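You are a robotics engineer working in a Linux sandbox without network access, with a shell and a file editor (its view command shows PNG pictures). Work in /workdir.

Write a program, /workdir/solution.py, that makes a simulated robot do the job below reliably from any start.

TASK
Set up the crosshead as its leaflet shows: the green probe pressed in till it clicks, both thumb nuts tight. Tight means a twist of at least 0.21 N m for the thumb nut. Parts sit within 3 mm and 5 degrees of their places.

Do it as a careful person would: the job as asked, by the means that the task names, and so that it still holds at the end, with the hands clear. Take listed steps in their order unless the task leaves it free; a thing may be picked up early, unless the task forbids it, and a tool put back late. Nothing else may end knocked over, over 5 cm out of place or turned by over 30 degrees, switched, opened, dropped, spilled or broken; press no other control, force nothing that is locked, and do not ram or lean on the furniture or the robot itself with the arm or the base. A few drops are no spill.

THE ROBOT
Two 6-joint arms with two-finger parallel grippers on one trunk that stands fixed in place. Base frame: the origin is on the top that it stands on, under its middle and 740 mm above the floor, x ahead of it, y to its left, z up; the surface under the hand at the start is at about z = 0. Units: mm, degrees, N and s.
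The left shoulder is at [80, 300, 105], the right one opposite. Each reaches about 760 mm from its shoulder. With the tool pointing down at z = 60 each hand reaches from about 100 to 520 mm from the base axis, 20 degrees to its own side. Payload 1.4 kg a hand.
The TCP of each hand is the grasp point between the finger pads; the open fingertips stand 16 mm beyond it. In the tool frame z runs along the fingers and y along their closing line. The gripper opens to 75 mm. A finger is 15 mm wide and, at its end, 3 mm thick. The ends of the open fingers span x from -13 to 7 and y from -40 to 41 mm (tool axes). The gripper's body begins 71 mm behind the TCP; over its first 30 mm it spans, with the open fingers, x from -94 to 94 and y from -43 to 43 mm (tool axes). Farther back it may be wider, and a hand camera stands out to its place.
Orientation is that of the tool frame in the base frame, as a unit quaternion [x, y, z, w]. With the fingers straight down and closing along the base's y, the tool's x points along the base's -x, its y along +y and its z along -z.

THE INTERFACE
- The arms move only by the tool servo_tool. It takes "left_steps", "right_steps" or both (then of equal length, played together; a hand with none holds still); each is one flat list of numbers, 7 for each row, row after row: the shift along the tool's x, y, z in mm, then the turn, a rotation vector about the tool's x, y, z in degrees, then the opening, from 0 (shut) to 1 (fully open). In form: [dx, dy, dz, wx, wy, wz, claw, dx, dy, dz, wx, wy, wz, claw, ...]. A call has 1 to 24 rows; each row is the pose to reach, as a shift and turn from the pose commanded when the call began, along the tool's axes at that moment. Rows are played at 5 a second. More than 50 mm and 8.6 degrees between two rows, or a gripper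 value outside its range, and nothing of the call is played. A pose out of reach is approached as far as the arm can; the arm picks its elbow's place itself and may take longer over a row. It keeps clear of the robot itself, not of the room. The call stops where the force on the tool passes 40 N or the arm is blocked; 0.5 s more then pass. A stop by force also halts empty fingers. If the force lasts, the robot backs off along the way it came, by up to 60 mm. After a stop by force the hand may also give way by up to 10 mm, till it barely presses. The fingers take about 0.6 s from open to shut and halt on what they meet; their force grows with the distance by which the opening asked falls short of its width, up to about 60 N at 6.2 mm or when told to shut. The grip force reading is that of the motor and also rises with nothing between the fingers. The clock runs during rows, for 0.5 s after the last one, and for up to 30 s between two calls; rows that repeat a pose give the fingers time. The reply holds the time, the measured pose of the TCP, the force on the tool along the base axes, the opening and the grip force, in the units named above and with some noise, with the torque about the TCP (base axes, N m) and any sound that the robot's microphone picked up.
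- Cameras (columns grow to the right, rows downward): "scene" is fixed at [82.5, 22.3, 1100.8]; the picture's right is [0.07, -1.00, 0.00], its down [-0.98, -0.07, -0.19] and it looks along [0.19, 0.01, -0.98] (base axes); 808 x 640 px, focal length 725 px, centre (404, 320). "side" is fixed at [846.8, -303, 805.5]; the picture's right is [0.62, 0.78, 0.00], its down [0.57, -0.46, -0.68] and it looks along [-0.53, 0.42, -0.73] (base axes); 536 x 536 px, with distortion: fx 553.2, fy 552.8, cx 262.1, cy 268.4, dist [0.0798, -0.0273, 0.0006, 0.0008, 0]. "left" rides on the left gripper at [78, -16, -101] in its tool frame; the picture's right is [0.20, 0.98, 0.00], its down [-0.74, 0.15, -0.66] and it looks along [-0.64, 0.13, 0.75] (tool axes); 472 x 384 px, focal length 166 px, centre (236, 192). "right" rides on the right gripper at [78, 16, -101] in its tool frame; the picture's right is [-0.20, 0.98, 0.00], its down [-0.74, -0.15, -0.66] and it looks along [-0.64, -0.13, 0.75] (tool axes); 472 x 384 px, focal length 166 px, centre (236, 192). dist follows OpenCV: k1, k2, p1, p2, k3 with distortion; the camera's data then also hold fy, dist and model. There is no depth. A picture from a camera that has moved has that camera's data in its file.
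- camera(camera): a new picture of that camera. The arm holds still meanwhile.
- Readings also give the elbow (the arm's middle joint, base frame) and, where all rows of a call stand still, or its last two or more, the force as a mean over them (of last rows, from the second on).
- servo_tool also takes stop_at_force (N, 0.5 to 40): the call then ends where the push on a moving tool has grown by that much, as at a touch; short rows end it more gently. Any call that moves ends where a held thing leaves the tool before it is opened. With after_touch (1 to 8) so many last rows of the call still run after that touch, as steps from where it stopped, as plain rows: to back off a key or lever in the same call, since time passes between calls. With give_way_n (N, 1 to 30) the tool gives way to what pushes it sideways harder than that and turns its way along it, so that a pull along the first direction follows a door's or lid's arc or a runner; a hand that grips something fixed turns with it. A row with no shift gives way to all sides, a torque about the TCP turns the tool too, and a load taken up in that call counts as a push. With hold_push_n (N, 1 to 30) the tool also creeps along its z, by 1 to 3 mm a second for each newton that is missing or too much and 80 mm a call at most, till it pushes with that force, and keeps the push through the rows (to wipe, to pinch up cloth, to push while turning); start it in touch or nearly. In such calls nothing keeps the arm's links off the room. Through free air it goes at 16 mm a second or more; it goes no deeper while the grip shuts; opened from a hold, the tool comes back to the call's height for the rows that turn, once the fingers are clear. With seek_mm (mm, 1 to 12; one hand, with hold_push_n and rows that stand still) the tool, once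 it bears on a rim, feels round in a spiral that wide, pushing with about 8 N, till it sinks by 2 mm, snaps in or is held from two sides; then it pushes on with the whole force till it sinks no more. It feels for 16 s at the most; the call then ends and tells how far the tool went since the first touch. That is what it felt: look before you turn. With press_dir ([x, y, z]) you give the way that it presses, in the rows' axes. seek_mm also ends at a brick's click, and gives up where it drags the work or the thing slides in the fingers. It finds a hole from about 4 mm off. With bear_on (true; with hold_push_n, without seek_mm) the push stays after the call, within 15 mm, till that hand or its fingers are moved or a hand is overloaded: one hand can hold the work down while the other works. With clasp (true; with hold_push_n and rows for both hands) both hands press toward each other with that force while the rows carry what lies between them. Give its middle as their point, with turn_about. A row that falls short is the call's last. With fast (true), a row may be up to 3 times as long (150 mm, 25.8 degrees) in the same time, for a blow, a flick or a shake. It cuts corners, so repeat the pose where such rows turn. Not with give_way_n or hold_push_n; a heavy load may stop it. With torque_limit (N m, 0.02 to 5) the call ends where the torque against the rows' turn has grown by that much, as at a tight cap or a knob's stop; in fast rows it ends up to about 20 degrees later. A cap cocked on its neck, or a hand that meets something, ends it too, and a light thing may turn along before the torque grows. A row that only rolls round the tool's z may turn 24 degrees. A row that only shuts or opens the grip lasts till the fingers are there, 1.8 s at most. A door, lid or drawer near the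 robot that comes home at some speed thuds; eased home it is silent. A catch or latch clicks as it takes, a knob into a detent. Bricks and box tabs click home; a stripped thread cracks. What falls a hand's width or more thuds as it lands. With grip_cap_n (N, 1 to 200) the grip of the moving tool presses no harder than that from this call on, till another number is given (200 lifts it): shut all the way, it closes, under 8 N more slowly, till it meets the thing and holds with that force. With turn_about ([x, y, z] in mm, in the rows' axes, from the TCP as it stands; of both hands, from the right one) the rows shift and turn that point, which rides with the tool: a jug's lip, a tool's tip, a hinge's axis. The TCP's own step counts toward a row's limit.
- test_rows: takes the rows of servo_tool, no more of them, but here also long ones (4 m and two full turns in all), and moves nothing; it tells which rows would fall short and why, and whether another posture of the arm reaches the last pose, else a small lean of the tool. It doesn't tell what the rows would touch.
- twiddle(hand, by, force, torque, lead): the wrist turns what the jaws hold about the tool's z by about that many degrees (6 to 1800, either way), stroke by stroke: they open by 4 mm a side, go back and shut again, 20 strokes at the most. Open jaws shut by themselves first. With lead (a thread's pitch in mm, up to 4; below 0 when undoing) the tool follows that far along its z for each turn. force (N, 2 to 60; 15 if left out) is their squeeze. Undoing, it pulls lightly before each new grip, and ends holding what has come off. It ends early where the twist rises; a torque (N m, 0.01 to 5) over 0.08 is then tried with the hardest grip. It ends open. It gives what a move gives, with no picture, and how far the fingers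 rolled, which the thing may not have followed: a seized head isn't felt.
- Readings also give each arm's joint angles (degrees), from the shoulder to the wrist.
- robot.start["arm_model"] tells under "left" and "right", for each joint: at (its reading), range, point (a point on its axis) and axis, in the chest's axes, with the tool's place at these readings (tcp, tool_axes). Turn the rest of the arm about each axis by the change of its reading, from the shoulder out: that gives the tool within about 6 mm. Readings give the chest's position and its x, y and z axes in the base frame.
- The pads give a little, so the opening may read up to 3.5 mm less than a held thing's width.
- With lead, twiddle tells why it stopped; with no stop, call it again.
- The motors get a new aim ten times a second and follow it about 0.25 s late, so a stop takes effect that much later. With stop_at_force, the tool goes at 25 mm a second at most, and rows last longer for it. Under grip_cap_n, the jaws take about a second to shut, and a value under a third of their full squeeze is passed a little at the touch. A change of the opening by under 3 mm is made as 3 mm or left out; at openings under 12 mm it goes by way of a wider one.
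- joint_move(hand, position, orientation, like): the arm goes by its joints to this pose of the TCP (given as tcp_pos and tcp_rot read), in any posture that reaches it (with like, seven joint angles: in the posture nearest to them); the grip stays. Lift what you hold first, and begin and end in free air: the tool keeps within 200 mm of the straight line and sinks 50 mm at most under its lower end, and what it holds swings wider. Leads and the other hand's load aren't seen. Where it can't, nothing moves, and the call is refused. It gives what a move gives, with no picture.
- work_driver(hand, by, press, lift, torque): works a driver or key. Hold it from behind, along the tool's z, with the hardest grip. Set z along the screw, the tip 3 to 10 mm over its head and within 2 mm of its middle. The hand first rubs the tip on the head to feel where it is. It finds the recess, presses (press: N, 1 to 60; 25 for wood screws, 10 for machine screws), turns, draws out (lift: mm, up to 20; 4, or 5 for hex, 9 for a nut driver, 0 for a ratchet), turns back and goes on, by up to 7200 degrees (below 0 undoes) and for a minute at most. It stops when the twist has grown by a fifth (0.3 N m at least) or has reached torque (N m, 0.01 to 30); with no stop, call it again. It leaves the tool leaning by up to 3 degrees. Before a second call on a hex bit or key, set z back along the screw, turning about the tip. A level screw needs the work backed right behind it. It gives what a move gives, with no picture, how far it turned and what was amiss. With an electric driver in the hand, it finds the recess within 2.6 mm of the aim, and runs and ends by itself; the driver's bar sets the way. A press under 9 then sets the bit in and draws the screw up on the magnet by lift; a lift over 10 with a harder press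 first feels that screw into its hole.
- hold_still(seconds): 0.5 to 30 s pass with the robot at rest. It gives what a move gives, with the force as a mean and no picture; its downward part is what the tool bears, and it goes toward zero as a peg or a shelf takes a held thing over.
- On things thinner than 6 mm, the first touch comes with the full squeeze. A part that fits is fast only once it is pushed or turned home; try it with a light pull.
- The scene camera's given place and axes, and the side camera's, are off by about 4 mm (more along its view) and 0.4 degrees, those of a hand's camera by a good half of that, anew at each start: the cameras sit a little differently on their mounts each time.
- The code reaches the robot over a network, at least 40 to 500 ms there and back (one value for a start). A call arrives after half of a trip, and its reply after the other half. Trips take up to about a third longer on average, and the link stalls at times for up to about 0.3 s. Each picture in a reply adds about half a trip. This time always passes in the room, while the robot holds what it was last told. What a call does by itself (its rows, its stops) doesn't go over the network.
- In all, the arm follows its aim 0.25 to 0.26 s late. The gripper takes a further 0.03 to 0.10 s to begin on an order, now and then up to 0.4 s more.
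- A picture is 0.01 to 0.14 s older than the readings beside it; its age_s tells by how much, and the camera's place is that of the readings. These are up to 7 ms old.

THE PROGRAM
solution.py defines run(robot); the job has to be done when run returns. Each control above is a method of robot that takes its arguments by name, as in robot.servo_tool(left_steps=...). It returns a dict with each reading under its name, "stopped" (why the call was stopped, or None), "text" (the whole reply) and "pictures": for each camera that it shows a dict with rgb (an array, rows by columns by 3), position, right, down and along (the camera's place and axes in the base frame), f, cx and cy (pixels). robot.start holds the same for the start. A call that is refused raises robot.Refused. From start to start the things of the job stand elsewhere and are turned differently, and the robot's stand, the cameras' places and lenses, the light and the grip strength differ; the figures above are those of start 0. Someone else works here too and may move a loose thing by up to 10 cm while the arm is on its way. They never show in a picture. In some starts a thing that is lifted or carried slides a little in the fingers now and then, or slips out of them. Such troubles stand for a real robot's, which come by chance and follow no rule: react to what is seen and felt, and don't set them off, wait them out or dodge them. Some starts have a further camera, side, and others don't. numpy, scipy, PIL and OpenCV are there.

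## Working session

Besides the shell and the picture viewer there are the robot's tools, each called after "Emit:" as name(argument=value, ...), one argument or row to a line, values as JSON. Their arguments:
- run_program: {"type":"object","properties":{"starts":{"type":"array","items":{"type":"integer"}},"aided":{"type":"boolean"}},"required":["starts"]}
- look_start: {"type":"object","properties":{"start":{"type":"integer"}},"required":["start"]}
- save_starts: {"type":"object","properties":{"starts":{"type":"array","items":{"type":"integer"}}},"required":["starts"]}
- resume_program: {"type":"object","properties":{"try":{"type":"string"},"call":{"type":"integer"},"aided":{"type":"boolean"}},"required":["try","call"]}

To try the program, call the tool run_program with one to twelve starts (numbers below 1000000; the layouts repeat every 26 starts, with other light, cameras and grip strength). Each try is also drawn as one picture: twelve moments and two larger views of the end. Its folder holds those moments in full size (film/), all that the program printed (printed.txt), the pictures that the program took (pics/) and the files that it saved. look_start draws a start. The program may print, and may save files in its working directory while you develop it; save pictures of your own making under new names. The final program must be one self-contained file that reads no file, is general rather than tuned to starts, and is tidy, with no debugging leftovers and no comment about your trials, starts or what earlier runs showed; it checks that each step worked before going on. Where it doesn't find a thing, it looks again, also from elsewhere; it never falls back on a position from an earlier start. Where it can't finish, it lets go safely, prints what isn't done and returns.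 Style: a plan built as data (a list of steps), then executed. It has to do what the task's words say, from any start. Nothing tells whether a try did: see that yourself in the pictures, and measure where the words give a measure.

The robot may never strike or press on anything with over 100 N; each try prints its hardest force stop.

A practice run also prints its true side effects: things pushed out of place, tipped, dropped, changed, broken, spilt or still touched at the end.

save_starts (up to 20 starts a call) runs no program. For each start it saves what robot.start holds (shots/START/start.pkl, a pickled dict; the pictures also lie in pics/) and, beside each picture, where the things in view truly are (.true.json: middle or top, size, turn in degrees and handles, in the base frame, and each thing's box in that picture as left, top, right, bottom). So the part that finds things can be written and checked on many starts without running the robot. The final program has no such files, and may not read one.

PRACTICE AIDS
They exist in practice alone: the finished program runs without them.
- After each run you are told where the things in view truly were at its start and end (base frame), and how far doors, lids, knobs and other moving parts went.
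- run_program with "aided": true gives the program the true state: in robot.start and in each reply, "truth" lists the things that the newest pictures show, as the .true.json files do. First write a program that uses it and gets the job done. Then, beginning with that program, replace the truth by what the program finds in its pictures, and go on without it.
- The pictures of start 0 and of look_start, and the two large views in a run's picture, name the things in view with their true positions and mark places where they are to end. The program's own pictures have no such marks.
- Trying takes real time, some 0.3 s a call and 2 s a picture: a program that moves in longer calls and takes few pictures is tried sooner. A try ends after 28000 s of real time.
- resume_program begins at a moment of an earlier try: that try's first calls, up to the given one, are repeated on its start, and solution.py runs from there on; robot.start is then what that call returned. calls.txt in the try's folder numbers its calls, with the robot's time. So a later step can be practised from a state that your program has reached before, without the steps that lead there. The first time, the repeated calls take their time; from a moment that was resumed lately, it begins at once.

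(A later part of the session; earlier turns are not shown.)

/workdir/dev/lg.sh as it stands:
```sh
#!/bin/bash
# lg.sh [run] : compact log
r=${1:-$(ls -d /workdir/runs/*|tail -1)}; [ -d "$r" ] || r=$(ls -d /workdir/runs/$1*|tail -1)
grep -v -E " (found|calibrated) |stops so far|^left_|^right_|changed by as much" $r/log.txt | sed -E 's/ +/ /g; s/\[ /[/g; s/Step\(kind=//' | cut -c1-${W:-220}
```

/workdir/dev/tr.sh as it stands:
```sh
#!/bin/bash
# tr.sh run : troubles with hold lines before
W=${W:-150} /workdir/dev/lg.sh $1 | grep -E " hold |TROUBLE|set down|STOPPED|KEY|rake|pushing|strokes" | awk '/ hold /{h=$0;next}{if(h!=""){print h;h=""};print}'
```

Emit:
run_program(
  starts=[1,7,10,11,13,14,16,17,18,20,23,24],
  aided=true,
)

```text
start 1: the program ran to its end; ended at 1500 s after 919 calls; force stops 0; side effects: none; picture: runs/035_start1/film.png
truly, at the start (base frame, mm): flow sleeve middle [488.0, 87.0, 20.0], turned 98.0 degrees; brass guider middle [169.0, 221.0, 22.0], turned 98.0 degrees; melt ring middle [482.0, 192.0, 8.0], turned 86.0 degrees; die carrier middle [404.0, 273.0, 11.0], turned -112.0 degrees; nosed die middle [452.0, 419.0, 13.0], turned 93.0 degrees; clamp plate middle [370.0, -29.0, 5.0], turned 26.0 degrees; thrust collar middle [209.0, -64.0, 5.0], turned 8.0 degrees; thrust collar middle [329.0, -263.0, 5.0], turned -31.0 degrees; cartridge heater middle [318.0, -167.0, 29.0], turned 149.0 degrees; cartridge heater middle [501.0, -10.0, 29.0], turned 106.0 degrees; cartridge heater middle [540.0, -47.0, 29.0], turned -94.0 degrees; cartridge heater middle [372.0, -157.0, 29.0], turned -88.0 degrees; thumb nut middle [151.0, 105.0, 7.0], turned -90.0 degrees; thumb nut middle [210.0, -119.0, 7.0], turned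 -153.0 degrees; heat probe middle [470.0, -5.0, 45.0], turned -90.0 degrees; crosshead leaflet middle [675.0, 164.0, 133.0], turned -91.0 degrees
truly, at the end (base frame, mm): flow sleeve middle [325.0, 125.0, 60.0], turned 38.0 degrees; brass guider middle [325.0, 125.0, 90.0], turned 8.0 degrees; melt ring middle [324.0, 125.0, 88.0], turned 16.0 degrees; die carrier middle [324.0, 126.0, 101.0], turned 177.0 degrees; nosed die middle [324.0, 126.0, 117.0], turned 13.0 degrees; clamp plate middle [325.0, 126.0, 126.0], turned 90.0 degrees; thrust collar middle [326.0, 167.0, 136.0], turned 38.0 degrees; thrust collar middle [325.0, 83.0, 135.0], turned 27.0 degrees; cartridge heater middle [365.0, 165.0, 61.0], turned 159.0 degrees; cartridge heater middle [285.0, 165.0, 61.0], turned 105.0 degrees; cartridge heater middle [285.0, 85.0, 61.0], turned -74.0 degrees; cartridge heater middle [365.0, 85.0, 61.0], turned -75.0 degrees; thumb nut middle [325.0, 167.0, 147.0], turned 22.0 degrees; thumb nut middle [325.0, 83.0, 146.0], turned 64.0 degrees; heat probe middle [283.0, 125.0, 70.0], turned -50.0 degrees
The crosshead is set up.

start 7: the program ran to its end; ended at 1281 s after 861 calls; force stops 0; side effects: none; picture: runs/035_start7/film.png
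truly, at the start (base frame, mm): flow sleeve middle [627.0, 348.0, 20.0], turned -162.0 degrees; brass guider middle [431.0, 316.0, 22.0], turned 95.0 degrees; melt ring middle [197.0, 339.0, 8.0], turned -84.0 degrees; die carrier middle [519.0, 297.0, 11.0], turned -89.0 degrees; nosed die middle [340.0, 417.0, 13.0], turned 49.0 degrees; clamp plate middle [81.0, 128.0, 5.0], turned -119.0 degrees; thrust collar middle [264.0, -136.0, 5.0], turned 80.0 degrees; thrust collar middle [251.0, 89.0, 5.0], turned -32.0 degrees; cartridge heater middle [142.0, 23.0, 29.0], turned 156.0 degrees; cartridge heater middle [319.0, -97.0, 29.0], turned -22.0 degrees; cartridge heater middle [304.0, -196.0, 29.0], turned 97.0 degrees; cartridge heater middle [469.0, 111.0, 29.0], turned -125.0 degrees; thumb nut middle [419.0, 95.0, 7.0], turned -112.0 degrees; thumb nut middle [128.0, -81.0, 7.0], turned -95.0 degrees; heat probe middle [329.0, 18.0, 45.0], turned -135.0 degrees; copper paste tin middle [293.0, -357.0, 30.0], turned -97.0 degrees
truly, at the end (base frame, mm): flow sleeve middle [318.0, 212.0, 60.0], turned -139.0 degrees; brass guider middle [318.0, 212.0, 90.0], turned 126.0 degrees; melt ring middle [318.0, 213.0, 88.0], turned -99.0 degrees; die carrier middle [317.0, 213.0, 101.0], turned -64.0 degrees; nosed die middle [318.0, 212.0, 117.0], turned 53.0 degrees; clamp plate middle [318.0, 212.0, 126.0], turned 44.0 degrees; thrust collar middle [289.0, 182.0, 135.0], turned 127.0 degrees; thrust collar middle [348.0, 242.0, 136.0], turned -33.0 degrees; cartridge heater middle [375.0, 212.0, 61.0], turned -150.0 degrees; cartridge heater middle [318.0, 155.0, 61.0], turned 33.0 degrees; cartridge heater middle [261.0, 212.0, 61.0], turned 102.0 degrees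; cartridge heater middle [318.0, 269.0, 61.0], turned -180.0 degrees; thumb nut middle [348.0, 242.0, 148.0], turned 87.0 degrees; thumb nut middle [288.0, 182.0, 146.0], turned 78.0 degrees; heat probe middle [288.0, 242.0, 70.0], turned -130.0 degrees
The crosshead is set up.

start 10: the program ran to its end; ended at 1299 s after 879 calls; force stops 0; side effects: none; picture: runs/035_start10/film.png
truly, at the start (base frame, mm): flow sleeve middle [211.0, -85.0, 20.0], turned 60.0 degrees; brass guider middle [178.0, -151.0, 22.0], turned -55.0 degrees; melt ring middle [480.0, -138.0, 8.0], turned -139.0 degrees; die carrier middle [285.0, 33.0, 11.0], turned -80.0 degrees; nosed die middle [397.0, 39.0, 13.0], turned -82.0 degrees; clamp plate middle [258.0, -359.0, 5.0], turned 162.0 degrees; thrust collar middle [495.0, -261.0, 5.0], turned 57.0 degrees; thrust collar middle [471.0, -25.0, 5.0], turned -8.0 degrees; cartridge heater middle [366.0, -9.0, 29.0], turned 171.0 degrees; cartridge heater middle [322.0, -76.0, 29.0], turned 55.0 degrees; cartridge heater middle [578.0, -463.0, 29.0], turned 1.0 degrees; cartridge heater middle [666.0, -409.0, 29.0], turned 172.0 degrees; thumb nut middle [556.0, -86.0, 7.0], turned -24.0 degrees; thumb nut middle [453.0, -451.0, 7.0], turned 124.0 degrees; heat probe middle [548.0, -166.0, 45.0], turned -45.0 degrees; tooling clipboard middle [244.0, 392.0, 6.0], turned -38.0 degrees
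truly, at the end (base frame, mm): flow sleeve middle [353.0, -177.0, 60.0], turned -31.0 degrees; brass guider middle [353.0, -177.0, 90.0], turned -120.0 degrees; melt ring middle [353.0, -178.0, 88.0], turned -164.0 degrees; die carrier middle [353.0, -177.0, 101.0], turned -161.0 degrees; nosed die middle [354.0, -177.0, 117.0], turned -140.0 degrees; clamp plate middle [354.0, -176.0, 126.0], turned -45.0 degrees; thrust collar middle [324.0, -146.0, 136.0], turned 46.0 degrees; thrust collar middle [383.0, -206.0, 135.0], turned -7.0 degrees; cartridge heater middle [353.0, -120.0, 61.0], turned 116.0 degrees; cartridge heater middle [410.0, -177.0, 61.0], turned -59.0 degrees; cartridge heater middle [297.0, -177.0, 61.0], turned 55.0 degrees; cartridge heater middle [354.0, -233.0, 61.0], turned -133.0 degrees; thumb nut middle [383.0, -207.0, 147.0], turned -164.0 degrees; thumb nut middle [324.0, -147.0, 147.0], turned -80.0 degrees; heat probe middle [324.0, -206.0, 69.0], turned -9.0 degrees
The crosshead is set up.

start 11: the program ran to its end; ended at 1337 s after 967 calls; force stops 0; side effects: none; picture: runs/035_start11/film.png
truly, at the start (base frame, mm): flow sleeve middle [391.0, 186.0, 20.0], turned 139.0 degrees; brass guider middle [474.0, 91.0, 22.0], turned -105.0 degrees; melt ring middle [419.0, 15.0, 8.0], turned -139.0 degrees; die carrier middle [320.0, 53.0, 11.0], turned 53.0 degrees; nosed die middle [161.0, 125.0, 13.0], turned 88.0 degrees; clamp plate middle [307.0, -335.0, 5.0], turned -29.0 degrees; thrust collar middle [144.0, -106.0, 5.0], turned -18.0 degrees; thrust collar middle [619.0, -392.0, 5.0], turned 127.0 degrees; cartridge heater middle [314.0, -441.0, 29.0], turned 56.0 degrees; cartridge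 heater middle [542.0, -325.0, 29.0], turned -92.0 degrees; cartridge heater middle [196.0, -165.0, 29.0], turned 82.0 degrees; cartridge heater middle [408.0, -400.0, 29.0], turned 142.0 degrees; thumb nut middle [509.0, -254.0, 7.0], turned -163.0 degrees; thumb nut middle [259.0, -442.0, 7.0], turned 95.0 degrees; heat probe middle [470.0, -305.0, 45.0], turned -90.0 degrees; tooling clipboard middle [650.0, 305.0, 6.0], turned -83.0 degrees
truly, at the end (base frame, mm): flow sleeve middle [325.0, -175.0, 60.0], turned -170.0 degrees; brass guider middle [325.0, -174.0, 90.0], turned -14.0 degrees; melt ring middle [325.0, -174.0, 88.0], turned -98.0 degrees; die carrier middle [325.0, -174.0, 101.0], turned 73.0 degrees; nosed die middle [325.0, -174.0, 117.0], turned 77.0 degrees; clamp plate middle [325.0, -175.0, 126.0], turned 89.0 degrees; thrust collar middle [326.0, -133.0, 136.0], turned -71.0 degrees; thrust collar middle [325.0, -217.0, 135.0], turned 121.0 degrees; cartridge heater middle [365.0, -136.0, 61.0], turned 106.0 degrees; cartridge heater middle [285.0, -215.0, 61.0], turned -82.0 degrees; cartridge heater middle [365.0, -215.0, 61.0], turned 32.0 degrees; cartridge heater middle [285.0, -135.0, 61.0], turned 153.0 degrees; thumb nut middle [325.0, -217.0, 146.0], turned -79.0 degrees; thumb nut middle [325.0, -133.0, 147.0], turned -147.0 degrees; heat probe middle [283.0, -175.0, 69.0], turned -90.0 degrees
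The crosshead is set up.

start 13: the program ran to its end; ended at 2124 s after 1276 calls; force stops 0; side effects: none; picture: runs/035_start13/film.png
truly, at the start (base frame, mm): flow sleeve middle [233.0, -155.0, 20.0], turned -114.0 degrees; brass guider middle [132.0, 81.0, 22.0], turned 146.0 degrees; melt ring middle [140.0, -20.0, 8.0], turned 116.0 degrees; die carrier middle [213.0, 194.0, 11.0], turned 178.0 degrees; nosed die middle [205.0, 120.0, 13.0], turned -56.0 degrees; clamp plate middle [667.0, 35.0, 5.0], turned -7.0 degrees; thrust collar middle [359.0, -112.0, 5.0], turned 93.0 degrees; thrust collar middle [376.0, 148.0, 5.0], turned 19.0 degrees; cartridge heater middle [491.0, -47.0, 29.0], turned 109.0 degrees; cartridge heater middle [288.0, 247.0, 29.0], turned -133.0 degrees; cartridge heater middle [661.0, 284.0, 29.0], turned -143.0 degrees; cartridge heater middle [784.0, 238.0, 29.0], turned -40.0 degrees; thumb nut middle [463.0, -155.0, 7.0], turned -62.0 degrees; thumb nut middle [466.0, -93.0, 7.0], turned -150.0 degrees; heat probe middle [505.0, 170.0, 45.0], turned 0.0 degrees; crosshead leaflet middle [409.0, 381.0, 133.0], turned 1.0 degrees
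truly, at the end (base frame, mm): flow sleeve middle [375.0, 25.0, 60.0], turned -50.0 degrees; brass guider middle [374.0, 25.0, 90.0], turned -153.0 degrees; melt ring middle [374.0, 25.0, 88.0], turned 96.0 degrees; die carrier middle [374.0, 25.0, 101.0], turned 43.0 degrees; nosed die middle [374.0, 25.0, 117.0], turned -128.0 degrees; clamp plate middle [375.0, 25.0, 126.0], turned -1.0 degrees; thrust collar middle [333.0, 26.0, 136.0], turned 79.0 degrees; thrust collar middle [417.0, 26.0, 135.0], turned 17.0 degrees; cartridge heater middle [335.0, -15.0, 61.0], turned 158.0 degrees; cartridge heater middle [335.0, 65.0, 61.0], turned 139.0 degrees; cartridge heater middle [415.0, 65.0, 61.0], turned 130.0 degrees; cartridge heater middle [415.0, -15.0, 61.0], turned 50.0 degrees; thumb nut middle [333.0, 25.0, 148.0], turned 133.0 degrees; thumb nut middle [417.0, 25.0, 146.0], turned -11.0 degrees; heat probe middle [375.0, -17.0, 69.0], turned -72.0 degrees
The crosshead is set up.

start 14: the program ran to its end; ended at 1798 s after 964 calls; force stops 0; side effects: none; picture: runs/035_start14/film.png
truly, at the start (base frame, mm): flow sleeve middle [295.0, -17.0, 20.0], turned 119.0 degrees; brass guider middle [432.0, -279.0, 22.0], turned 151.0 degrees; melt ring middle [415.0, -56.0, 8.0], turned 131.0 degrees; die carrier middle [175.0, -89.0, 11.0], turned 118.0 degrees; nosed die middle [275.0, 85.0, 13.0], turned -7.0 degrees; clamp plate middle [188.0, -228.0, 5.0], turned -141.0 degrees; thrust collar middle [462.0, -423.0, 5.0], turned 121.0 degrees; thrust collar middle [559.0, -103.0, 5.0], turned 36.0 degrees; cartridge heater middle [482.0, -263.0, 29.0], turned 32.0 degrees; cartridge heater middle [350.0, -311.0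, 29.0], turned -4.0 degrees; cartridge heater middle [567.0, -364.0, 29.0], turned 95.0 degrees; cartridge heater middle [765.0, -161.0, 29.0], turned 108.0 degrees; thumb nut middle [463.0, -107.0, 7.0], turned 41.0 degrees; thumb nut middle [616.0, -143.0, 7.0], turned -91.0 degrees; heat probe middle [548.0, -166.0, 45.0], turned -45.0 degrees; tooling clipboard middle [244.0, 392.0, 6.0], turned -38.0 degrees
truly, at the end (base frame, mm): flow sleeve middle [353.0, -177.0, 60.0], turned 24.0 degrees; melt ring middle [353.0, -177.0, 88.0], turned 6.0 degrees; die carrier middle [352.0, -177.0, 101.0], turned 32.0 degrees; nosed die middle [352.0, -177.0, 117.0], turned 140.0 degrees; clamp plate middle [353.0, -177.0, 126.0], turned 135.0 degrees; thrust collar middle [324.0, -147.0, 136.0], turned 169.0 degrees; thrust collar middle [383.0, -206.0, 136.0], turned 83.0 degrees; cartridge heater middle [410.0, -177.0, 61.0], turned 57.0 degrees; cartridge heater middle [353.0, -120.0, 61.0], turned 61.0 degrees; cartridge heater middle [297.0, -177.0, 61.0], turned 140.0 degrees; cartridge heater middle [353.0, -233.0, 61.0], turned 98.0 degrees; thumb nut middle [324.0, -147.0, 148.0], turned 17.0 degrees; thumb nut middle [616.0, -143.0, 7.0], turned -91.0 degrees; heat probe middle [324.0, -207.0, 69.0], turned -10.0 degrees
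Stopped: no nut is in sight. Not done: fit the nut, run the nut down, tighten the nut, tighten the nut, tighten the nut, clear the hands.

start 16: the program ran to its end; ended at 1099 s after 864 calls; force stops 1, the hardest at 40 N; side effects: none; picture: runs/035_start16/film.png
truly, at the start (base frame, mm): flow sleeve middle [273.0, 301.0, 20.0], turned -73.0 degrees; brass guider middle [347.0, 344.0, 22.0], turned 81.0 degrees; melt ring middle [456.0, 112.0, 8.0], turned 178.0 degrees; die carrier middle [213.0, 389.0, 11.0], turned 49.0 degrees; nosed die middle [492.0, 238.0, 13.0], turned 168.0 degrees; clamp plate middle [100.0, 3.0, 5.0], turned -107.0 degrees; thrust collar middle [430.0, 253.0, 5.0], turned -86.0 degrees; thrust collar middle [385.0, -94.0, 5.0], turned 69.0 degrees; cartridge heater middle [301.0, 32.0, 29.0], turned -76.0 degrees; cartridge heater middle [531.0, -179.0, 29.0], turned 66.0 degrees; cartridge heater middle [196.0, 22.0, 29.0], turned 174.0 degrees; cartridge heater middle [474.0, 32.0, 29.0], turned -135.0 degrees; thumb nut middle [276.0, -103.0, 7.0], turned 67.0 degrees; thumb nut middle [288.0, -23.0, 7.0], turned 93.0 degrees; heat probe middle [470.0, -5.0, 45.0], turned -90.0 degrees; crosshead leaflet middle [678.0, 203.0, 133.0], turned -89.0 degrees
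truly, at the end (base frame, mm): flow sleeve middle [325.0, 125.0, 60.0], turned 177.0 degrees; brass guider middle [325.0, 125.0, 90.0], turned -19.0 degrees; melt ring middle [324.0, 125.0, 88.0], turned 87.0 degrees; die carrier middle [324.0, 125.0, 101.0], turned -81.0 degrees; nosed die middle [324.0, 125.0, 117.0], turned 117.0 degrees; clamp plate middle [325.0, 125.0, 126.0], turned -91.0 degrees; thrust collar middle [326.0, 166.0, 136.0], turned -98.0 degrees; thrust collar middle [325.0, 83.0, 135.0], turned 73.0 degrees; cartridge heater middle [365.0, 85.0, 61.0], turned -15.0 degrees; cartridge heater middle [285.0, 85.0, 61.0], turned 77.0 degrees; cartridge heater middle [365.0, 165.0, 61.0], turned -96.0 degrees; cartridge heater middle [285.0, 165.0, 61.0], turned -56.0 degrees; thumb nut middle [325.0, 83.0, 147.0], turned -45.0 degrees; thumb nut middle [325.0, 167.0, 147.0], turned -158.0 degrees; heat probe middle [283.0, 125.0, 69.0], turned -50.0 degrees
The crosshead is set up.

start 17: the program ran to its end; ended at 1458 s after 890 calls; force stops 0; side effects: none; picture: runs/035_start17/film.png
truly, at the start (base frame, mm): flow sleeve middle [562.0, 528.0, 20.0], turned -146.0 degrees; brass guider middle [511.0, 337.0, 22.0], turned -164.0 degrees; melt ring middle [340.0, 371.0, 8.0], turned -178.0 degrees; die carrier middle [294.0, 537.0, 11.0], turned -166.0 degrees; nosed die middle [173.0, 260.0, 13.0], turned 115.0 degrees; clamp plate middle [492.0, 233.0, 5.0], turned -168.0 degrees; thrust collar middle [619.0, -38.0, 5.0], turned -15.0 degrees; thrust collar middle [418.0, 99.0, 5.0], turned -87.0 degrees; cartridge heater middle [519.0, 122.0, 29.0], turned -126.0 degrees; cartridge heater middle [361.0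, 75.0, 29.0], turned -29.0 degrees; cartridge heater middle [357.0, 16.0, 29.0], turned -106.0 degrees; cartridge heater middle [305.0, -170.0, 29.0], turned -153.0 degrees; thumb nut middle [204.0, 53.0, 7.0], turned -138.0 degrees; thumb nut middle [304.0, 66.0, 7.0], turned -77.0 degrees; heat probe middle [470.0, 95.0, 45.0], turned -90.0 degrees; crosshead leaflet middle [665.0, 263.0, 133.0], turned -90.0 degrees
truly, at the end (base frame, mm): flow sleeve middle [325.0, 225.0, 60.0], turned 134.0 degrees; brass guider middle [325.0, 225.0, 90.0], turned 106.0 degrees; melt ring middle [326.0, 225.0, 88.0], turned 92.0 degrees; die carrier middle [325.0, 226.0, 101.0], turned 84.0 degrees; nosed die middle [325.0, 225.0, 117.0], turned -71.0 degrees; clamp plate middle [326.0, 225.0, 126.0], turned 89.0 degrees; thrust collar middle [325.0, 183.0, 135.0], turned -13.0 degrees; thrust collar middle [326.0, 267.0, 136.0], turned -97.0 degrees; cartridge heater middle [285.0, 185.0, 61.0], turned -125.0 degrees; cartridge heater middle [365.0, 265.0, 61.0], turned 32.0 degrees; cartridge heater middle [365.0, 186.0, 61.0], turned -76.0 degrees; cartridge heater middle [285.0, 265.0, 61.0], turned -83.0 degrees; thumb nut middle [325.0, 267.0, 147.0], turned 54.0 degrees; thumb nut middle [325.0, 183.0, 146.0], turned 142.0 degrees; heat probe middle [283.0, 225.0, 69.0], turned -60.0 degrees
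The crosshead is set up.

start 18: the program ran to its end; ended at 1395 s after 1055 calls; force stops 0; side effects: none; picture: runs/035_start18/film.png
truly, at the start (base frame, mm): flow sleeve middle [152.0, 72.0, 20.0], turned 133.0 degrees; brass guider middle [482.0, -45.0, 22.0], turned 157.0 degrees; melt ring middle [176.0, -43.0, 8.0], turned 8.0 degrees; die carrier middle [431.0, 38.0, 11.0], turned -169.0 degrees; nosed die middle [583.0, 110.0, 13.0], turned 9.0 degrees; clamp plate middle [160.0, -194.0, 5.0], turned 68.0 degrees; thrust collar middle [243.0, -340.0, 5.0], turned 119.0 degrees; thrust collar middle [529.0, -199.0, 5.0], turned 89.0 degrees; cartridge heater middle [290.0, -495.0, 29.0], turned 15.0 degrees; cartridge heater middle [392.0, -338.0, 29.0], turned 173.0 degrees; cartridge heater middle [114.0, -136.0, 7.0], turned -178.0 degrees; cartridge heater middle [611.0, -468.0, 29.0], turned 24.0 degrees; thumb nut middle [437.0, -200.0, 7.0], turned 87.0 degrees; thumb nut middle [519.0, -296.0, 7.0], turned 8.0 degrees; heat probe middle [470.0, -305.0, 45.0], turned -90.0 degrees; tooling clipboard middle [650.0, 305.0, 6.0], turned -83.0 degrees
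truly, at the end (base frame, mm): flow sleeve middle [325.0, -175.0, 60.0], turned 143.0 degrees; melt ring middle [325.0, -176.0, 88.0], turned 17.0 degrees; die carrier middle [324.0, -175.0, 101.0], turned -140.0 degrees; nosed die middle [325.0, -175.0, 117.0], turned -50.0 degrees; clamp plate middle [325.0, -174.0, 126.0], turned -91.0 degrees; thrust collar middle [325.0, -133.0, 136.0], turned -173.0 degrees; thrust collar middle [326.0, -217.0, 135.0], turned 87.0 degrees; cartridge heater middle [365.0, -135.0, 61.0], turned 75.0 degrees; cartridge heater middle [365.0, -215.0, 61.0], turned 164.0 degrees; cartridge heater middle [285.0, -215.0, 61.0], turned -105.0 degrees; cartridge heater middle [285.0, -135.0, 61.0], turned 45.0 degrees; thumb nut middle [325.0, -217.0, 146.0], turned 7.0 degrees; thumb nut middle [325.0, -133.0, 148.0], turned -151.0 degrees; heat probe middle [283.0, -175.0, 69.0], turned -91.0 degrees
The crosshead is set up.

start 20: the program ran to its end; ended at 1310 s after 904 calls; force stops 0; side effects: none; picture: runs/035_start20/film.png
truly, at the start (base frame, mm): flow sleeve middle [202.0, -166.0, 20.0], turned -40.0 degrees; brass guider middle [171.0, 46.0, 22.0], turned -72.0 degrees; melt ring middle [278.0, -287.0, 8.0], turned 7.0 degrees; die carrier middle [268.0, 1.0, 11.0], turned -117.0 degrees; nosed die middle [84.0, -122.0, 13.0], turned -53.0 degrees; clamp plate middle [577.0, -333.0, 5.0], turned 138.0 degrees; thrust collar middle [474.0, -116.0, 5.0], turned 70.0 degrees; thrust collar middle [266.0, -378.0, 5.0], turned 50.0 degrees; cartridge heater middle [585.0, -477.0, 29.0], turned 64.0 degrees; cartridge heater middle [440.0, -223.0, 29.0], turned -176.0 degrees; cartridge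 heater middle [411.0, -40.0, 29.0], turned -121.0 degrees; cartridge heater middle [482.0, -373.0, 29.0], turned -99.0 degrees; thumb nut middle [476.0, -268.0, 7.0], turned -50.0 degrees; thumb nut middle [501.0, -463.0, 7.0], turned -84.0 degrees; heat probe middle [548.0, -166.0, 45.0], turned -45.0 degrees; tooling clipboard middle [244.0, 392.0, 6.0], turned -38.0 degrees
truly, at the end (base frame, mm): flow sleeve middle [353.0, -177.0, 60.0], turned -104.0 degrees; brass guider middle [353.0, -176.0, 90.0], turned -169.0 degrees; melt ring middle [353.0, -176.0, 88.0], turned 62.0 degrees; die carrier middle [353.0, -176.0, 101.0], turned 158.0 degrees; nosed die middle [354.0, -176.0, 117.0], turned -139.0 degrees; clamp plate middle [354.0, -177.0, 126.0], turned 134.0 degrees; thrust collar middle [383.0, -207.0, 135.0], turned 74.0 degrees; thrust collar middle [325.0, -146.0, 136.0], turned 84.0 degrees; cartridge heater middle [354.0, -234.0, 61.0], turned 138.0 degrees; cartridge heater middle [410.0, -177.0, 61.0], turned -101.0 degrees; cartridge heater middle [297.0, -177.0, 61.0], turned -126.0 degrees; cartridge heater middle [353.0, -120.0, 61.0], turned -24.0 degrees; thumb nut middle [324.0, -147.0, 147.0], turned 2.0 degrees; thumb nut middle [383.0, -206.0, 146.0], turned 68.0 degrees; heat probe middle [324.0, -207.0, 69.0], turned -22.0 degrees
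The crosshead is set up.

start 23: the program ran to its end; ended at 1145 s after 849 calls; force stops 0; side effects: none; picture: runs/035_start23/film.png
truly, at the start (base frame, mm): flow sleeve middle [425.0, 484.0, 20.0], turned -93.0 degrees; brass guider middle [229.0, 472.0, 22.0], turned 106.0 degrees; melt ring middle [300.0, 386.0, 8.0], turned -94.0 degrees; die carrier middle [401.0, 394.0, 11.0], turned 53.0 degrees; nosed die middle [288.0, 452.0, 13.0], turned 127.0 degrees; clamp plate middle [196.0, 99.0, 5.0], turned 74.0 degrees; thrust collar middle [444.0, 168.0, 5.0], turned 8.0 degrees; thrust collar middle [442.0, 233.0, 5.0], turned -138.0 degrees; cartridge heater middle [407.0, 63.0, 29.0], turned 62.0 degrees; cartridge heater middle [511.0, -160.0, 29.0], turned -64.0 degrees; cartridge heater middle [303.0, 9.0, 29.0], turned -99.0 degrees; cartridge heater middle [342.0, -123.0, 29.0], turned -92.0 degrees; thumb nut middle [348.0, -57.0, 7.0], turned 159.0 degrees; thumb nut middle [562.0, -29.0, 7.0], turned -138.0 degrees; heat probe middle [470.0, 95.0, 45.0], turned -90.0 degrees; crosshead leaflet middle [651.0, 275.0, 133.0], turned -82.0 degrees
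truly, at the end (base frame, mm): flow sleeve middle [325.0, 225.0, 60.0], turned 147.0 degrees; brass guider middle [325.0, 225.0, 90.0], turned -23.0 degrees; melt ring middle [324.0, 225.0, 88.0], turned 166.0 degrees; die carrier middle [324.0, 225.0, 101.0], turned -37.0 degrees; nosed die middle [324.0, 225.0, 117.0], turned 40.0 degrees; clamp plate middle [325.0, 225.0, 126.0], turned 90.0 degrees; thrust collar middle [326.0, 267.0, 136.0], turned 77.0 degrees; thrust collar middle [325.0, 183.0, 135.0], turned -59.0 degrees; cartridge heater middle [365.0, 185.0, 61.0], turned 72.0 degrees; cartridge heater middle [285.0, 185.0, 61.0], turned -43.0 degrees; cartridge heater middle [365.0, 265.0, 61.0], turned -28.0 degrees; cartridge heater middle [285.0, 265.0, 61.0], turned -22.0 degrees; thumb nut middle [325.0, 267.0, 147.0], turned -12.0 degrees; thumb nut middle [325.0, 183.0, 146.0], turned 42.0 degrees; heat probe middle [283.0, 225.0, 69.0], turned -60.0 degrees
The crosshead is set up.

start 24: the program ran to its end; ended at 1116 s after 833 calls; force stops 0; side effects: none; picture: runs/035_start24/film.png
truly, at the start (base frame, mm): flow sleeve middle [361.0, 624.0, 20.0], turned -17.0 degrees; brass guider middle [367.0, 379.0, 22.0], turned 111.0 degrees; melt ring middle [165.0, 200.0, 8.0], turned -33.0 degrees; die carrier middle [186.0, 390.0, 11.0], turned -140.0 degrees; nosed die middle [314.0, 445.0, 13.0], turned 78.0 degrees; clamp plate middle [334.0, -38.0, 5.0], turned -163.0 degrees; thrust collar middle [405.0, 78.0, 5.0], turned -27.0 degrees; thrust collar middle [251.0, 74.0, 5.0], turned -37.0 degrees; cartridge heater middle [204.0, 105.0, 29.0], turned 178.0 degrees; cartridge heater middle [511.0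, -53.0, 29.0], turned -52.0 degrees; cartridge heater middle [470.0, 240.0, 29.0], turned -171.0 degrees; cartridge heater middle [376.0, -143.0, 29.0], turned 161.0 degrees; thumb nut middle [156.0, 56.0, 7.0], turned 95.0 degrees; thumb nut middle [547.0, 56.0, 7.0], turned -141.0 degrees; heat probe middle [470.0, 95.0, 45.0], turned -90.0 degrees; crosshead leaflet middle [657.0, 338.0, 133.0], turned -95.0 degrees
truly, at the end (base frame, mm): flow sleeve middle [325.0, 225.0, 60.0], turned -157.0 degrees; brass guider middle [325.0, 225.0, 90.0], turned 11.0 degrees; melt ring middle [325.0, 225.0, 88.0], turned -112.0 degrees; die carrier middle [324.0, 225.0, 101.0], turned 80.0 degrees; nosed die middle [325.0, 225.0, 117.0], turned -13.0 degrees; clamp plate middle [325.0, 224.0, 126.0], turned 89.0 degrees; thrust collar middle [325.0, 183.0, 135.0], turned -29.0 degrees; thrust collar middle [326.0, 267.0, 136.0], turned 14.0 degrees; cartridge heater middle [365.0, 265.0, 61.0], turned -113.0 degrees; cartridge heater middle [285.0, 185.0, 61.0], turned -13.0 degrees; cartridge heater middle [365.0, 185.0, 61.0], turned -179.0 degrees; cartridge heater middle [285.0, 265.0, 61.0], turned -138.0 degrees; thumb nut middle [325.0, 267.0, 148.0], turned -50.0 degrees; thumb nut middle [325.0, 183.0, 146.0], turned 47.0 degrees; heat probe middle [283.0, 225.0, 69.0], turned -60.0 degrees
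The crosshead is set up.
```

```bash
cd /workdir; cp -r src src_035; for s in 1 7 10 11 13 14 16 17 18 20 23 24; do echo "== $s"; dev/tr.sh /workdir/runs/035_start$s | cut -c1-200 | head -14; done
```

```text
== 1
289 t498 hold probe left 5.52 tilt 25 [0.81 0. 37.32] -40 0 bank -0.00
320 t549 pushing left 5.12 [45.25 8.87 99.12 71.63 90.78 -49.56] [0. -0. -1.]
328 t565 KEY servo_tool heard snap
433 t730 hold nut left 3.27 tilt 15 [-0.32 0. 6.92] -40 -30 bank -0.00
469 t784 strokes left 0.00 53.47 -106.53
534 t919 hold nut left 3.33 tilt 20 [0.19 0. 7.38] -70 -40 bank -0.00
567 t963 strokes left 5.00 40.63 -119.37
632 t1099 strokes left 5.00 40.63 -119.37
756 t1279 strokes left 0.00 53.47 -106.53
902 t1471 strokes left 5.00 40.63 -119.37
== 7
38 t99 hold sleeve left 4.07 tilt 35 [2.28 0. 35.15] 0 bank 0.00
48 t114 set down [460. 450. 0.] 0.00 [5.42]
85 t161 hold guider left 3.03 tilt 10 [-0.69 0. 12.96] 0 45 bank -0.00
89 t168 TROUBLE the guider is not where it was seen
341 t536 hold probe left 4.30 tilt 20 [0.19 0. 36.88] -50 -45 bank 0.00
366 t568 pushing left 5.08 [5.25 -4.64 112.92 69.74 90.45 59.35] [0. -0. -1.]
376 t584 KEY servo_tool heard snap
458 t695 hold nut left 3.58 tilt 10 [-0.69 0. 6.46] -20 -15 bank -0.00
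487 t729 strokes left 0.00 69.70 -90.30
551 t847 hold nut left 4.12 tilt 15 [-0.32 0. 6.92] -10 -25 bank -0.00
580 t884 strokes left 0.00 53.07 -106.93
644 t1004 strokes left 0.00 53.07 -106.93
757 t1152 strokes left 0.00 69.70 -90.30
844 t1254 strokes left 0.00 53.07 -106.93
== 10
292 t453 hold probe right 5.29 tilt 25 [0.81 0. 37.32] 10 45 bank 0.00
320 t488 pushing right 5.50 [11.1 3.65 105.11 67.3 88.21 51.34] [0.08 0.03 -1. ]
330 t506 KEY servo_tool heard snap
415 t619 hold nut right 3.29 tilt 20 [0.19 0. 7.38] -20 25 bank 0.00
448 t659 strokes right 5.00 109.47 -50.53
513 t784 hold nut right 4.84 tilt 30 [1.51 0. 8.25] 0 15 bank -0.00
557 t836 strokes right 10.00 90.64 -64.36
624 t962 strokes right 10.00 90.64 -64.36
738 t1118 strokes right 5.00 109.47 -50.53
862 t1271 strokes right 10.00 95.64 -64.36
== 11
24 t66 TROUBLE the left arm fell short: it was held back
34 t81 hold sleeve left 0.91 tilt 10 [-0.69 0. 32.96] -20 bank -0.00
44 t96 set down [220. 0. 0.] 0.00 [5.06]
303 t455 hold probe right 4.39 tilt 20 [0.19 0. 36.88] 0 0 bank 0.00
330 t488 pushing right 5.11 [37.63 1.99 106.64 71.42 90.43 -58.67] [0. 0. -1.]
341 t505 KEY servo_tool heard snap
426 t614 hold nut right 3.02 tilt 15 [-0.32 0. 6.92] -40 30 bank 0.00
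458 t651 strokes right 5.00 111.67 -48.33
522 t773 hold nut right 3.82 tilt 20 [0.19 0. 7.38] 30 20 bank -0.00
552 t807 strokes right 0.00 97.39 -62.61
618 t928 strokes right 0.00 97.39 -62.61
775 t1118 strokes right 5.00 111.67 -48.33
943 t1304 strokes right 0.00 97.39 -62.61
== 13
275 t470 hold heater left 22.00 tilt 68 [6.7 0. 51.08] 0 bank -0.17
294 t503 set down [132.75 -159.92 4.6 ] 20.00 [26.03 99 99 99 17.17 99 99 99 99 99 11.30 99 99 99 99 99 99 99 14.03 99 99 24.55 99 99 99 99 8.73]
305 t536 hold heater right 8.75 tilt 45 [3.89 0. 43.89] 20 -270 bank 0.00
414 t691 TROUBLE the heater does not go in
415 t694 set down [190. 30. 0.] 40.00 [8.06]
427 t723 hold heater right 10.16 tilt 130 [-2.41 0. 44.21] 41 bank -0.00
442 t749 set down [197.78 -131.36 4.6 ] -40.00 [99 99 99 99 99 99 22.17 21.00 99 22.30 26.70 99 21.25 99 99 20.90 99 24.55 99 25.79 99 22.67 26.05 99 
484 t827 hold probe left 7.65 tilt 20 [0.19 0. 36.88] -20 -90 bank -0.00
539 t912 pushing left 6.82 [48.42 32.27 66.8 65.39 88.19 -39.57] [0.18 -0.18 -0.97]
550 t930 KEY servo_tool heard snap
553 t934 hold plate left 9.86 tilt 45 [-16.11 0. 5.89] -6 bank -0.00
563 t950 set down [190. -150. 0.] -120.00 [5.62]
666 t1121 hold nut right 3.93 tilt 25 [0.81 0. 7.82] 20 40 bank 0.00
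711 t1191 strokes left 15.00 24.61 -110.39
== 14
130 t237 hold die right 3.49 tilt 15 [-0.32 0. 11.92] 60 -15 bank -0.00
141 t255 STOPPED stopped in row 10 (right hand): the held thing left the tool; the commanded pose is now the measured one
141 t255 KEY servo_tool heard thud
141 t255 TROUBLE the die slipped out of the fingers
258 t431 hold heater right 17.54 tilt 65 [6.5 0. 50.98] 15 bank -0.00
272 t453 set down [220. -60. 0.] 0.00 [4.85]
310 t510 hold probe right 5.09 tilt 25 [0.81 0. 37.32] 10 45 bank 0.00
334 t543 pushing right 5.03 [10.97 5.19 103.4 70.52 88.58 60.94] [0. 0. -1.]
344 t560 KEY servo_tool heard snap
349 t565 rake left 6.80 [-0.02 -0.64 -0.77] [-0.02 -0.61 -0.79] [-0.02 -0.57 -0.82] [0.52 0.65 -0.56] [6.80 16.22 7.73 27.15 9.67 13.35 15.18 18.60 19
370 t624 hold plate left 25.48 tilt -22 [-40.33 0. 4.87] 39 bank -0.00
384 t650 set down [190. 0. 0.] 0.00 [7.36]
488 t797 hold nut right 10.08 tilt 30 [1.51 0. 8.25] 40 25 bank 0.00
492 t803 TROUBLE the nut is not where it was seen
== 16
33 t70 hold sleeve left 4.77 tilt 10 [-0.69 0. 32.96] 10 -90 bank -0.00
37 t76 TROUBLE the sleeve is not where it was seen
280 t382 hold probe left 5.49 tilt 25 [0.81 0. 37.32] -40 0 bank -0.00
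309 t421 pushing left 5.11 [46.43 7.68 100.1 70.55 91.26 -51.19] [0. -0. -1.]
324 t441 STOPPED stopped in row 2 (left hand): the force on the tool passed its limit at 40 N (the readings are from after the stop); the commanded po
324 t441 KEY servo_tool heard snap
419 t541 hold nut left 3.11 tilt 15 [-0.32 0. 6.92] -60 -30 bank -0.00
451 t572 strokes left 0.00 54.28 -105.72
514 t681 hold nut left 3.37 tilt 20 [0.19 0. 7.38] -60 -40 bank -0.00
572 t734 strokes left 5.00 41.52 -123.48
635 t844 strokes left 5.00 41.52 -123.48
725 t949 strokes left 0.00 54.28 -105.72
840 t1068 strokes left 5.00 41.52 -123.48
== 17
32 t88 hold sleeve left 3.75 tilt 30 [1.51 0. 34.75] 20 bank -0.00
47 t110 set down [160. 150. 0.] 0.00 [5.35]
301 t503 hold probe left 4.45 tilt 25 [0.81 0. 37.32] -30 0 bank -0.00
327 t542 pushing left 5.13 [27.77 -5.94 114.33 70.46 88.54 -63.58] [0. -0. -1.]
338 t562 KEY servo_tool heard snap
455 t736 hold nut left 2.90 tilt 15 [-0.32 0. 6.92] -60 -10 bank -0.00
489 t791 strokes left 0.00 71.82 -88.18
555 t930 hold nut left 3.00 tilt 15 [-0.32 0. 6.92] -50 -30 bank -0.00
590 t976 strokes left 0.00 54.94 -105.06
654 t1114 strokes left 0.00 54.94 -105.06
756 t1269 strokes left 0.00 71.82 -88.18
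865 t1416 strokes left 0.00 54.94 -105.06
== 18
286 t392 hold heater left 9.89 tilt 120 [0.5 0. 44.76] -85 bank -0.00
309 t418 set down [162.75 9.92 4.6 ] -20.00 [99 29.74 30.84 23.51 99 99 23.45 26.67 22.77 22.77 33.04 20.25 22.35 99 21.81 23.51 21.46 99 21.20 99 28.
351 t488 hold probe right 4.33 tilt 20 [0.19 0. 36.88] 0 0 bank 0.00
378 t518 pushing right 5.05 [37.44 -0.39 108.81 69.79 87.45 -57.97] [0. 0. -1.]
389 t534 KEY servo_tool heard snap
392 t537 hold plate left 7.40 tilt 45 [3.89 0. 5.89] -112 -90 bank 0.00
514 t662 TROUBLE the plate does not go in
515 t664 set down [310. 30. 0.] 0.00 [6.40]
627 t812 hold nut right 6.57 tilt 10 [-0.69 0. 6.46] 0 30 bank -0.00
663 t847 strokes right 0.00 110.48 -49.52
727 t965 hold nut right 10.99 tilt -10 [-1.28 0. 6.8 ] 0 -220 bank -0.00
729 t969 TROUBLE the nut is not where it was seen
734 t981 hold nut right 9.18 tilt 15 [-0.32 0. 6.92] -60 20 bank 0.00
769 t1024 strokes right 0.00 94.90 -65.10
== 20
61 t130 hold guider right 3.30 tilt 10 [-0.69 0. 12.96] 80 -45 bank 0.00
65 t138 TROUBLE the guider is not where it was seen
276 t437 hold probe right 4.93 tilt 25 [0.81 0. 37.32] 20 45 bank -0.00
302 t470 pushing right 5.20 [12.68 3.42 104.81 68.75 91.74 63.22] [0. 0. -1.]
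312 t487 KEY servo_tool heard snap
406 t601 hold nut right 3.35 tilt 20 [0.19 0. 7.38] 20 35 bank 0.00
440 t640 strokes right 0.00 109.91 -50.09
505 t767 hold nut right 3.41 tilt 20 [0.19 0. 7.38] -20 15 bank -0.00
542 t811 strokes right 5.00 95.83 -64.17
607 t938 strokes right 5.00 95.83 -64.17
733 t1104 strokes right 0.00 109.91 -50.09
887 t1283 strokes right 5.00 95.83 -64.17
== 23
266 t368 hold probe left 4.52 tilt 25 [0.81 0. 37.32] -30 0 bank -0.00
298 t411 pushing left 5.37 [27.91 -3.46 112.4 72.16 90.21 -66.84] [0. -0. -1.]
307 t426 KEY servo_tool heard snap
385 t515 hold nut left 3.52 tilt 20 [0.19 0. 7.38] -50 -10 bank 0.00
416 t550 strokes left 0.00 72.90 -87.10
480 t670 hold nut right 8.39 tilt 45 [3.89 0. 9.39] 80 60 bank -0.00
551 t749 strokes left 5.00 56.30 -103.70
620 t884 strokes left 5.00 56.30 -103.70
738 t1022 strokes left 0.00 72.90 -87.10
833 t1122 strokes left 5.00 56.30 -103.70
== 24
282 t392 hold probe left 4.51 tilt 25 [0.81 0. 37.32] -30 0 bank -0.00
315 t430 pushing left 5.43 [28.24 -3.89 112.88 71.94 91.2 -66.82] [0. -0. -1.]
325 t446 KEY servo_tool heard snap
412 t547 hold nut left 3.02 tilt 20 [0.19 0. 7.38] -70 -10 bank -0.00
446 t582 strokes left 0.00 72.22 -87.78
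514 t704 hold nut left 4.74 tilt 25 [0.81 0. 7.82] -30 -20 bank -0.00
554 t745 strokes left 5.00 59.96 -105.04
626 t871 strokes left 5.00 59.96 -105.04
746 t1014 strokes left 0.00 72.22 -87.78
817 t1092 strokes left 5.00 59.96 -105.04
```

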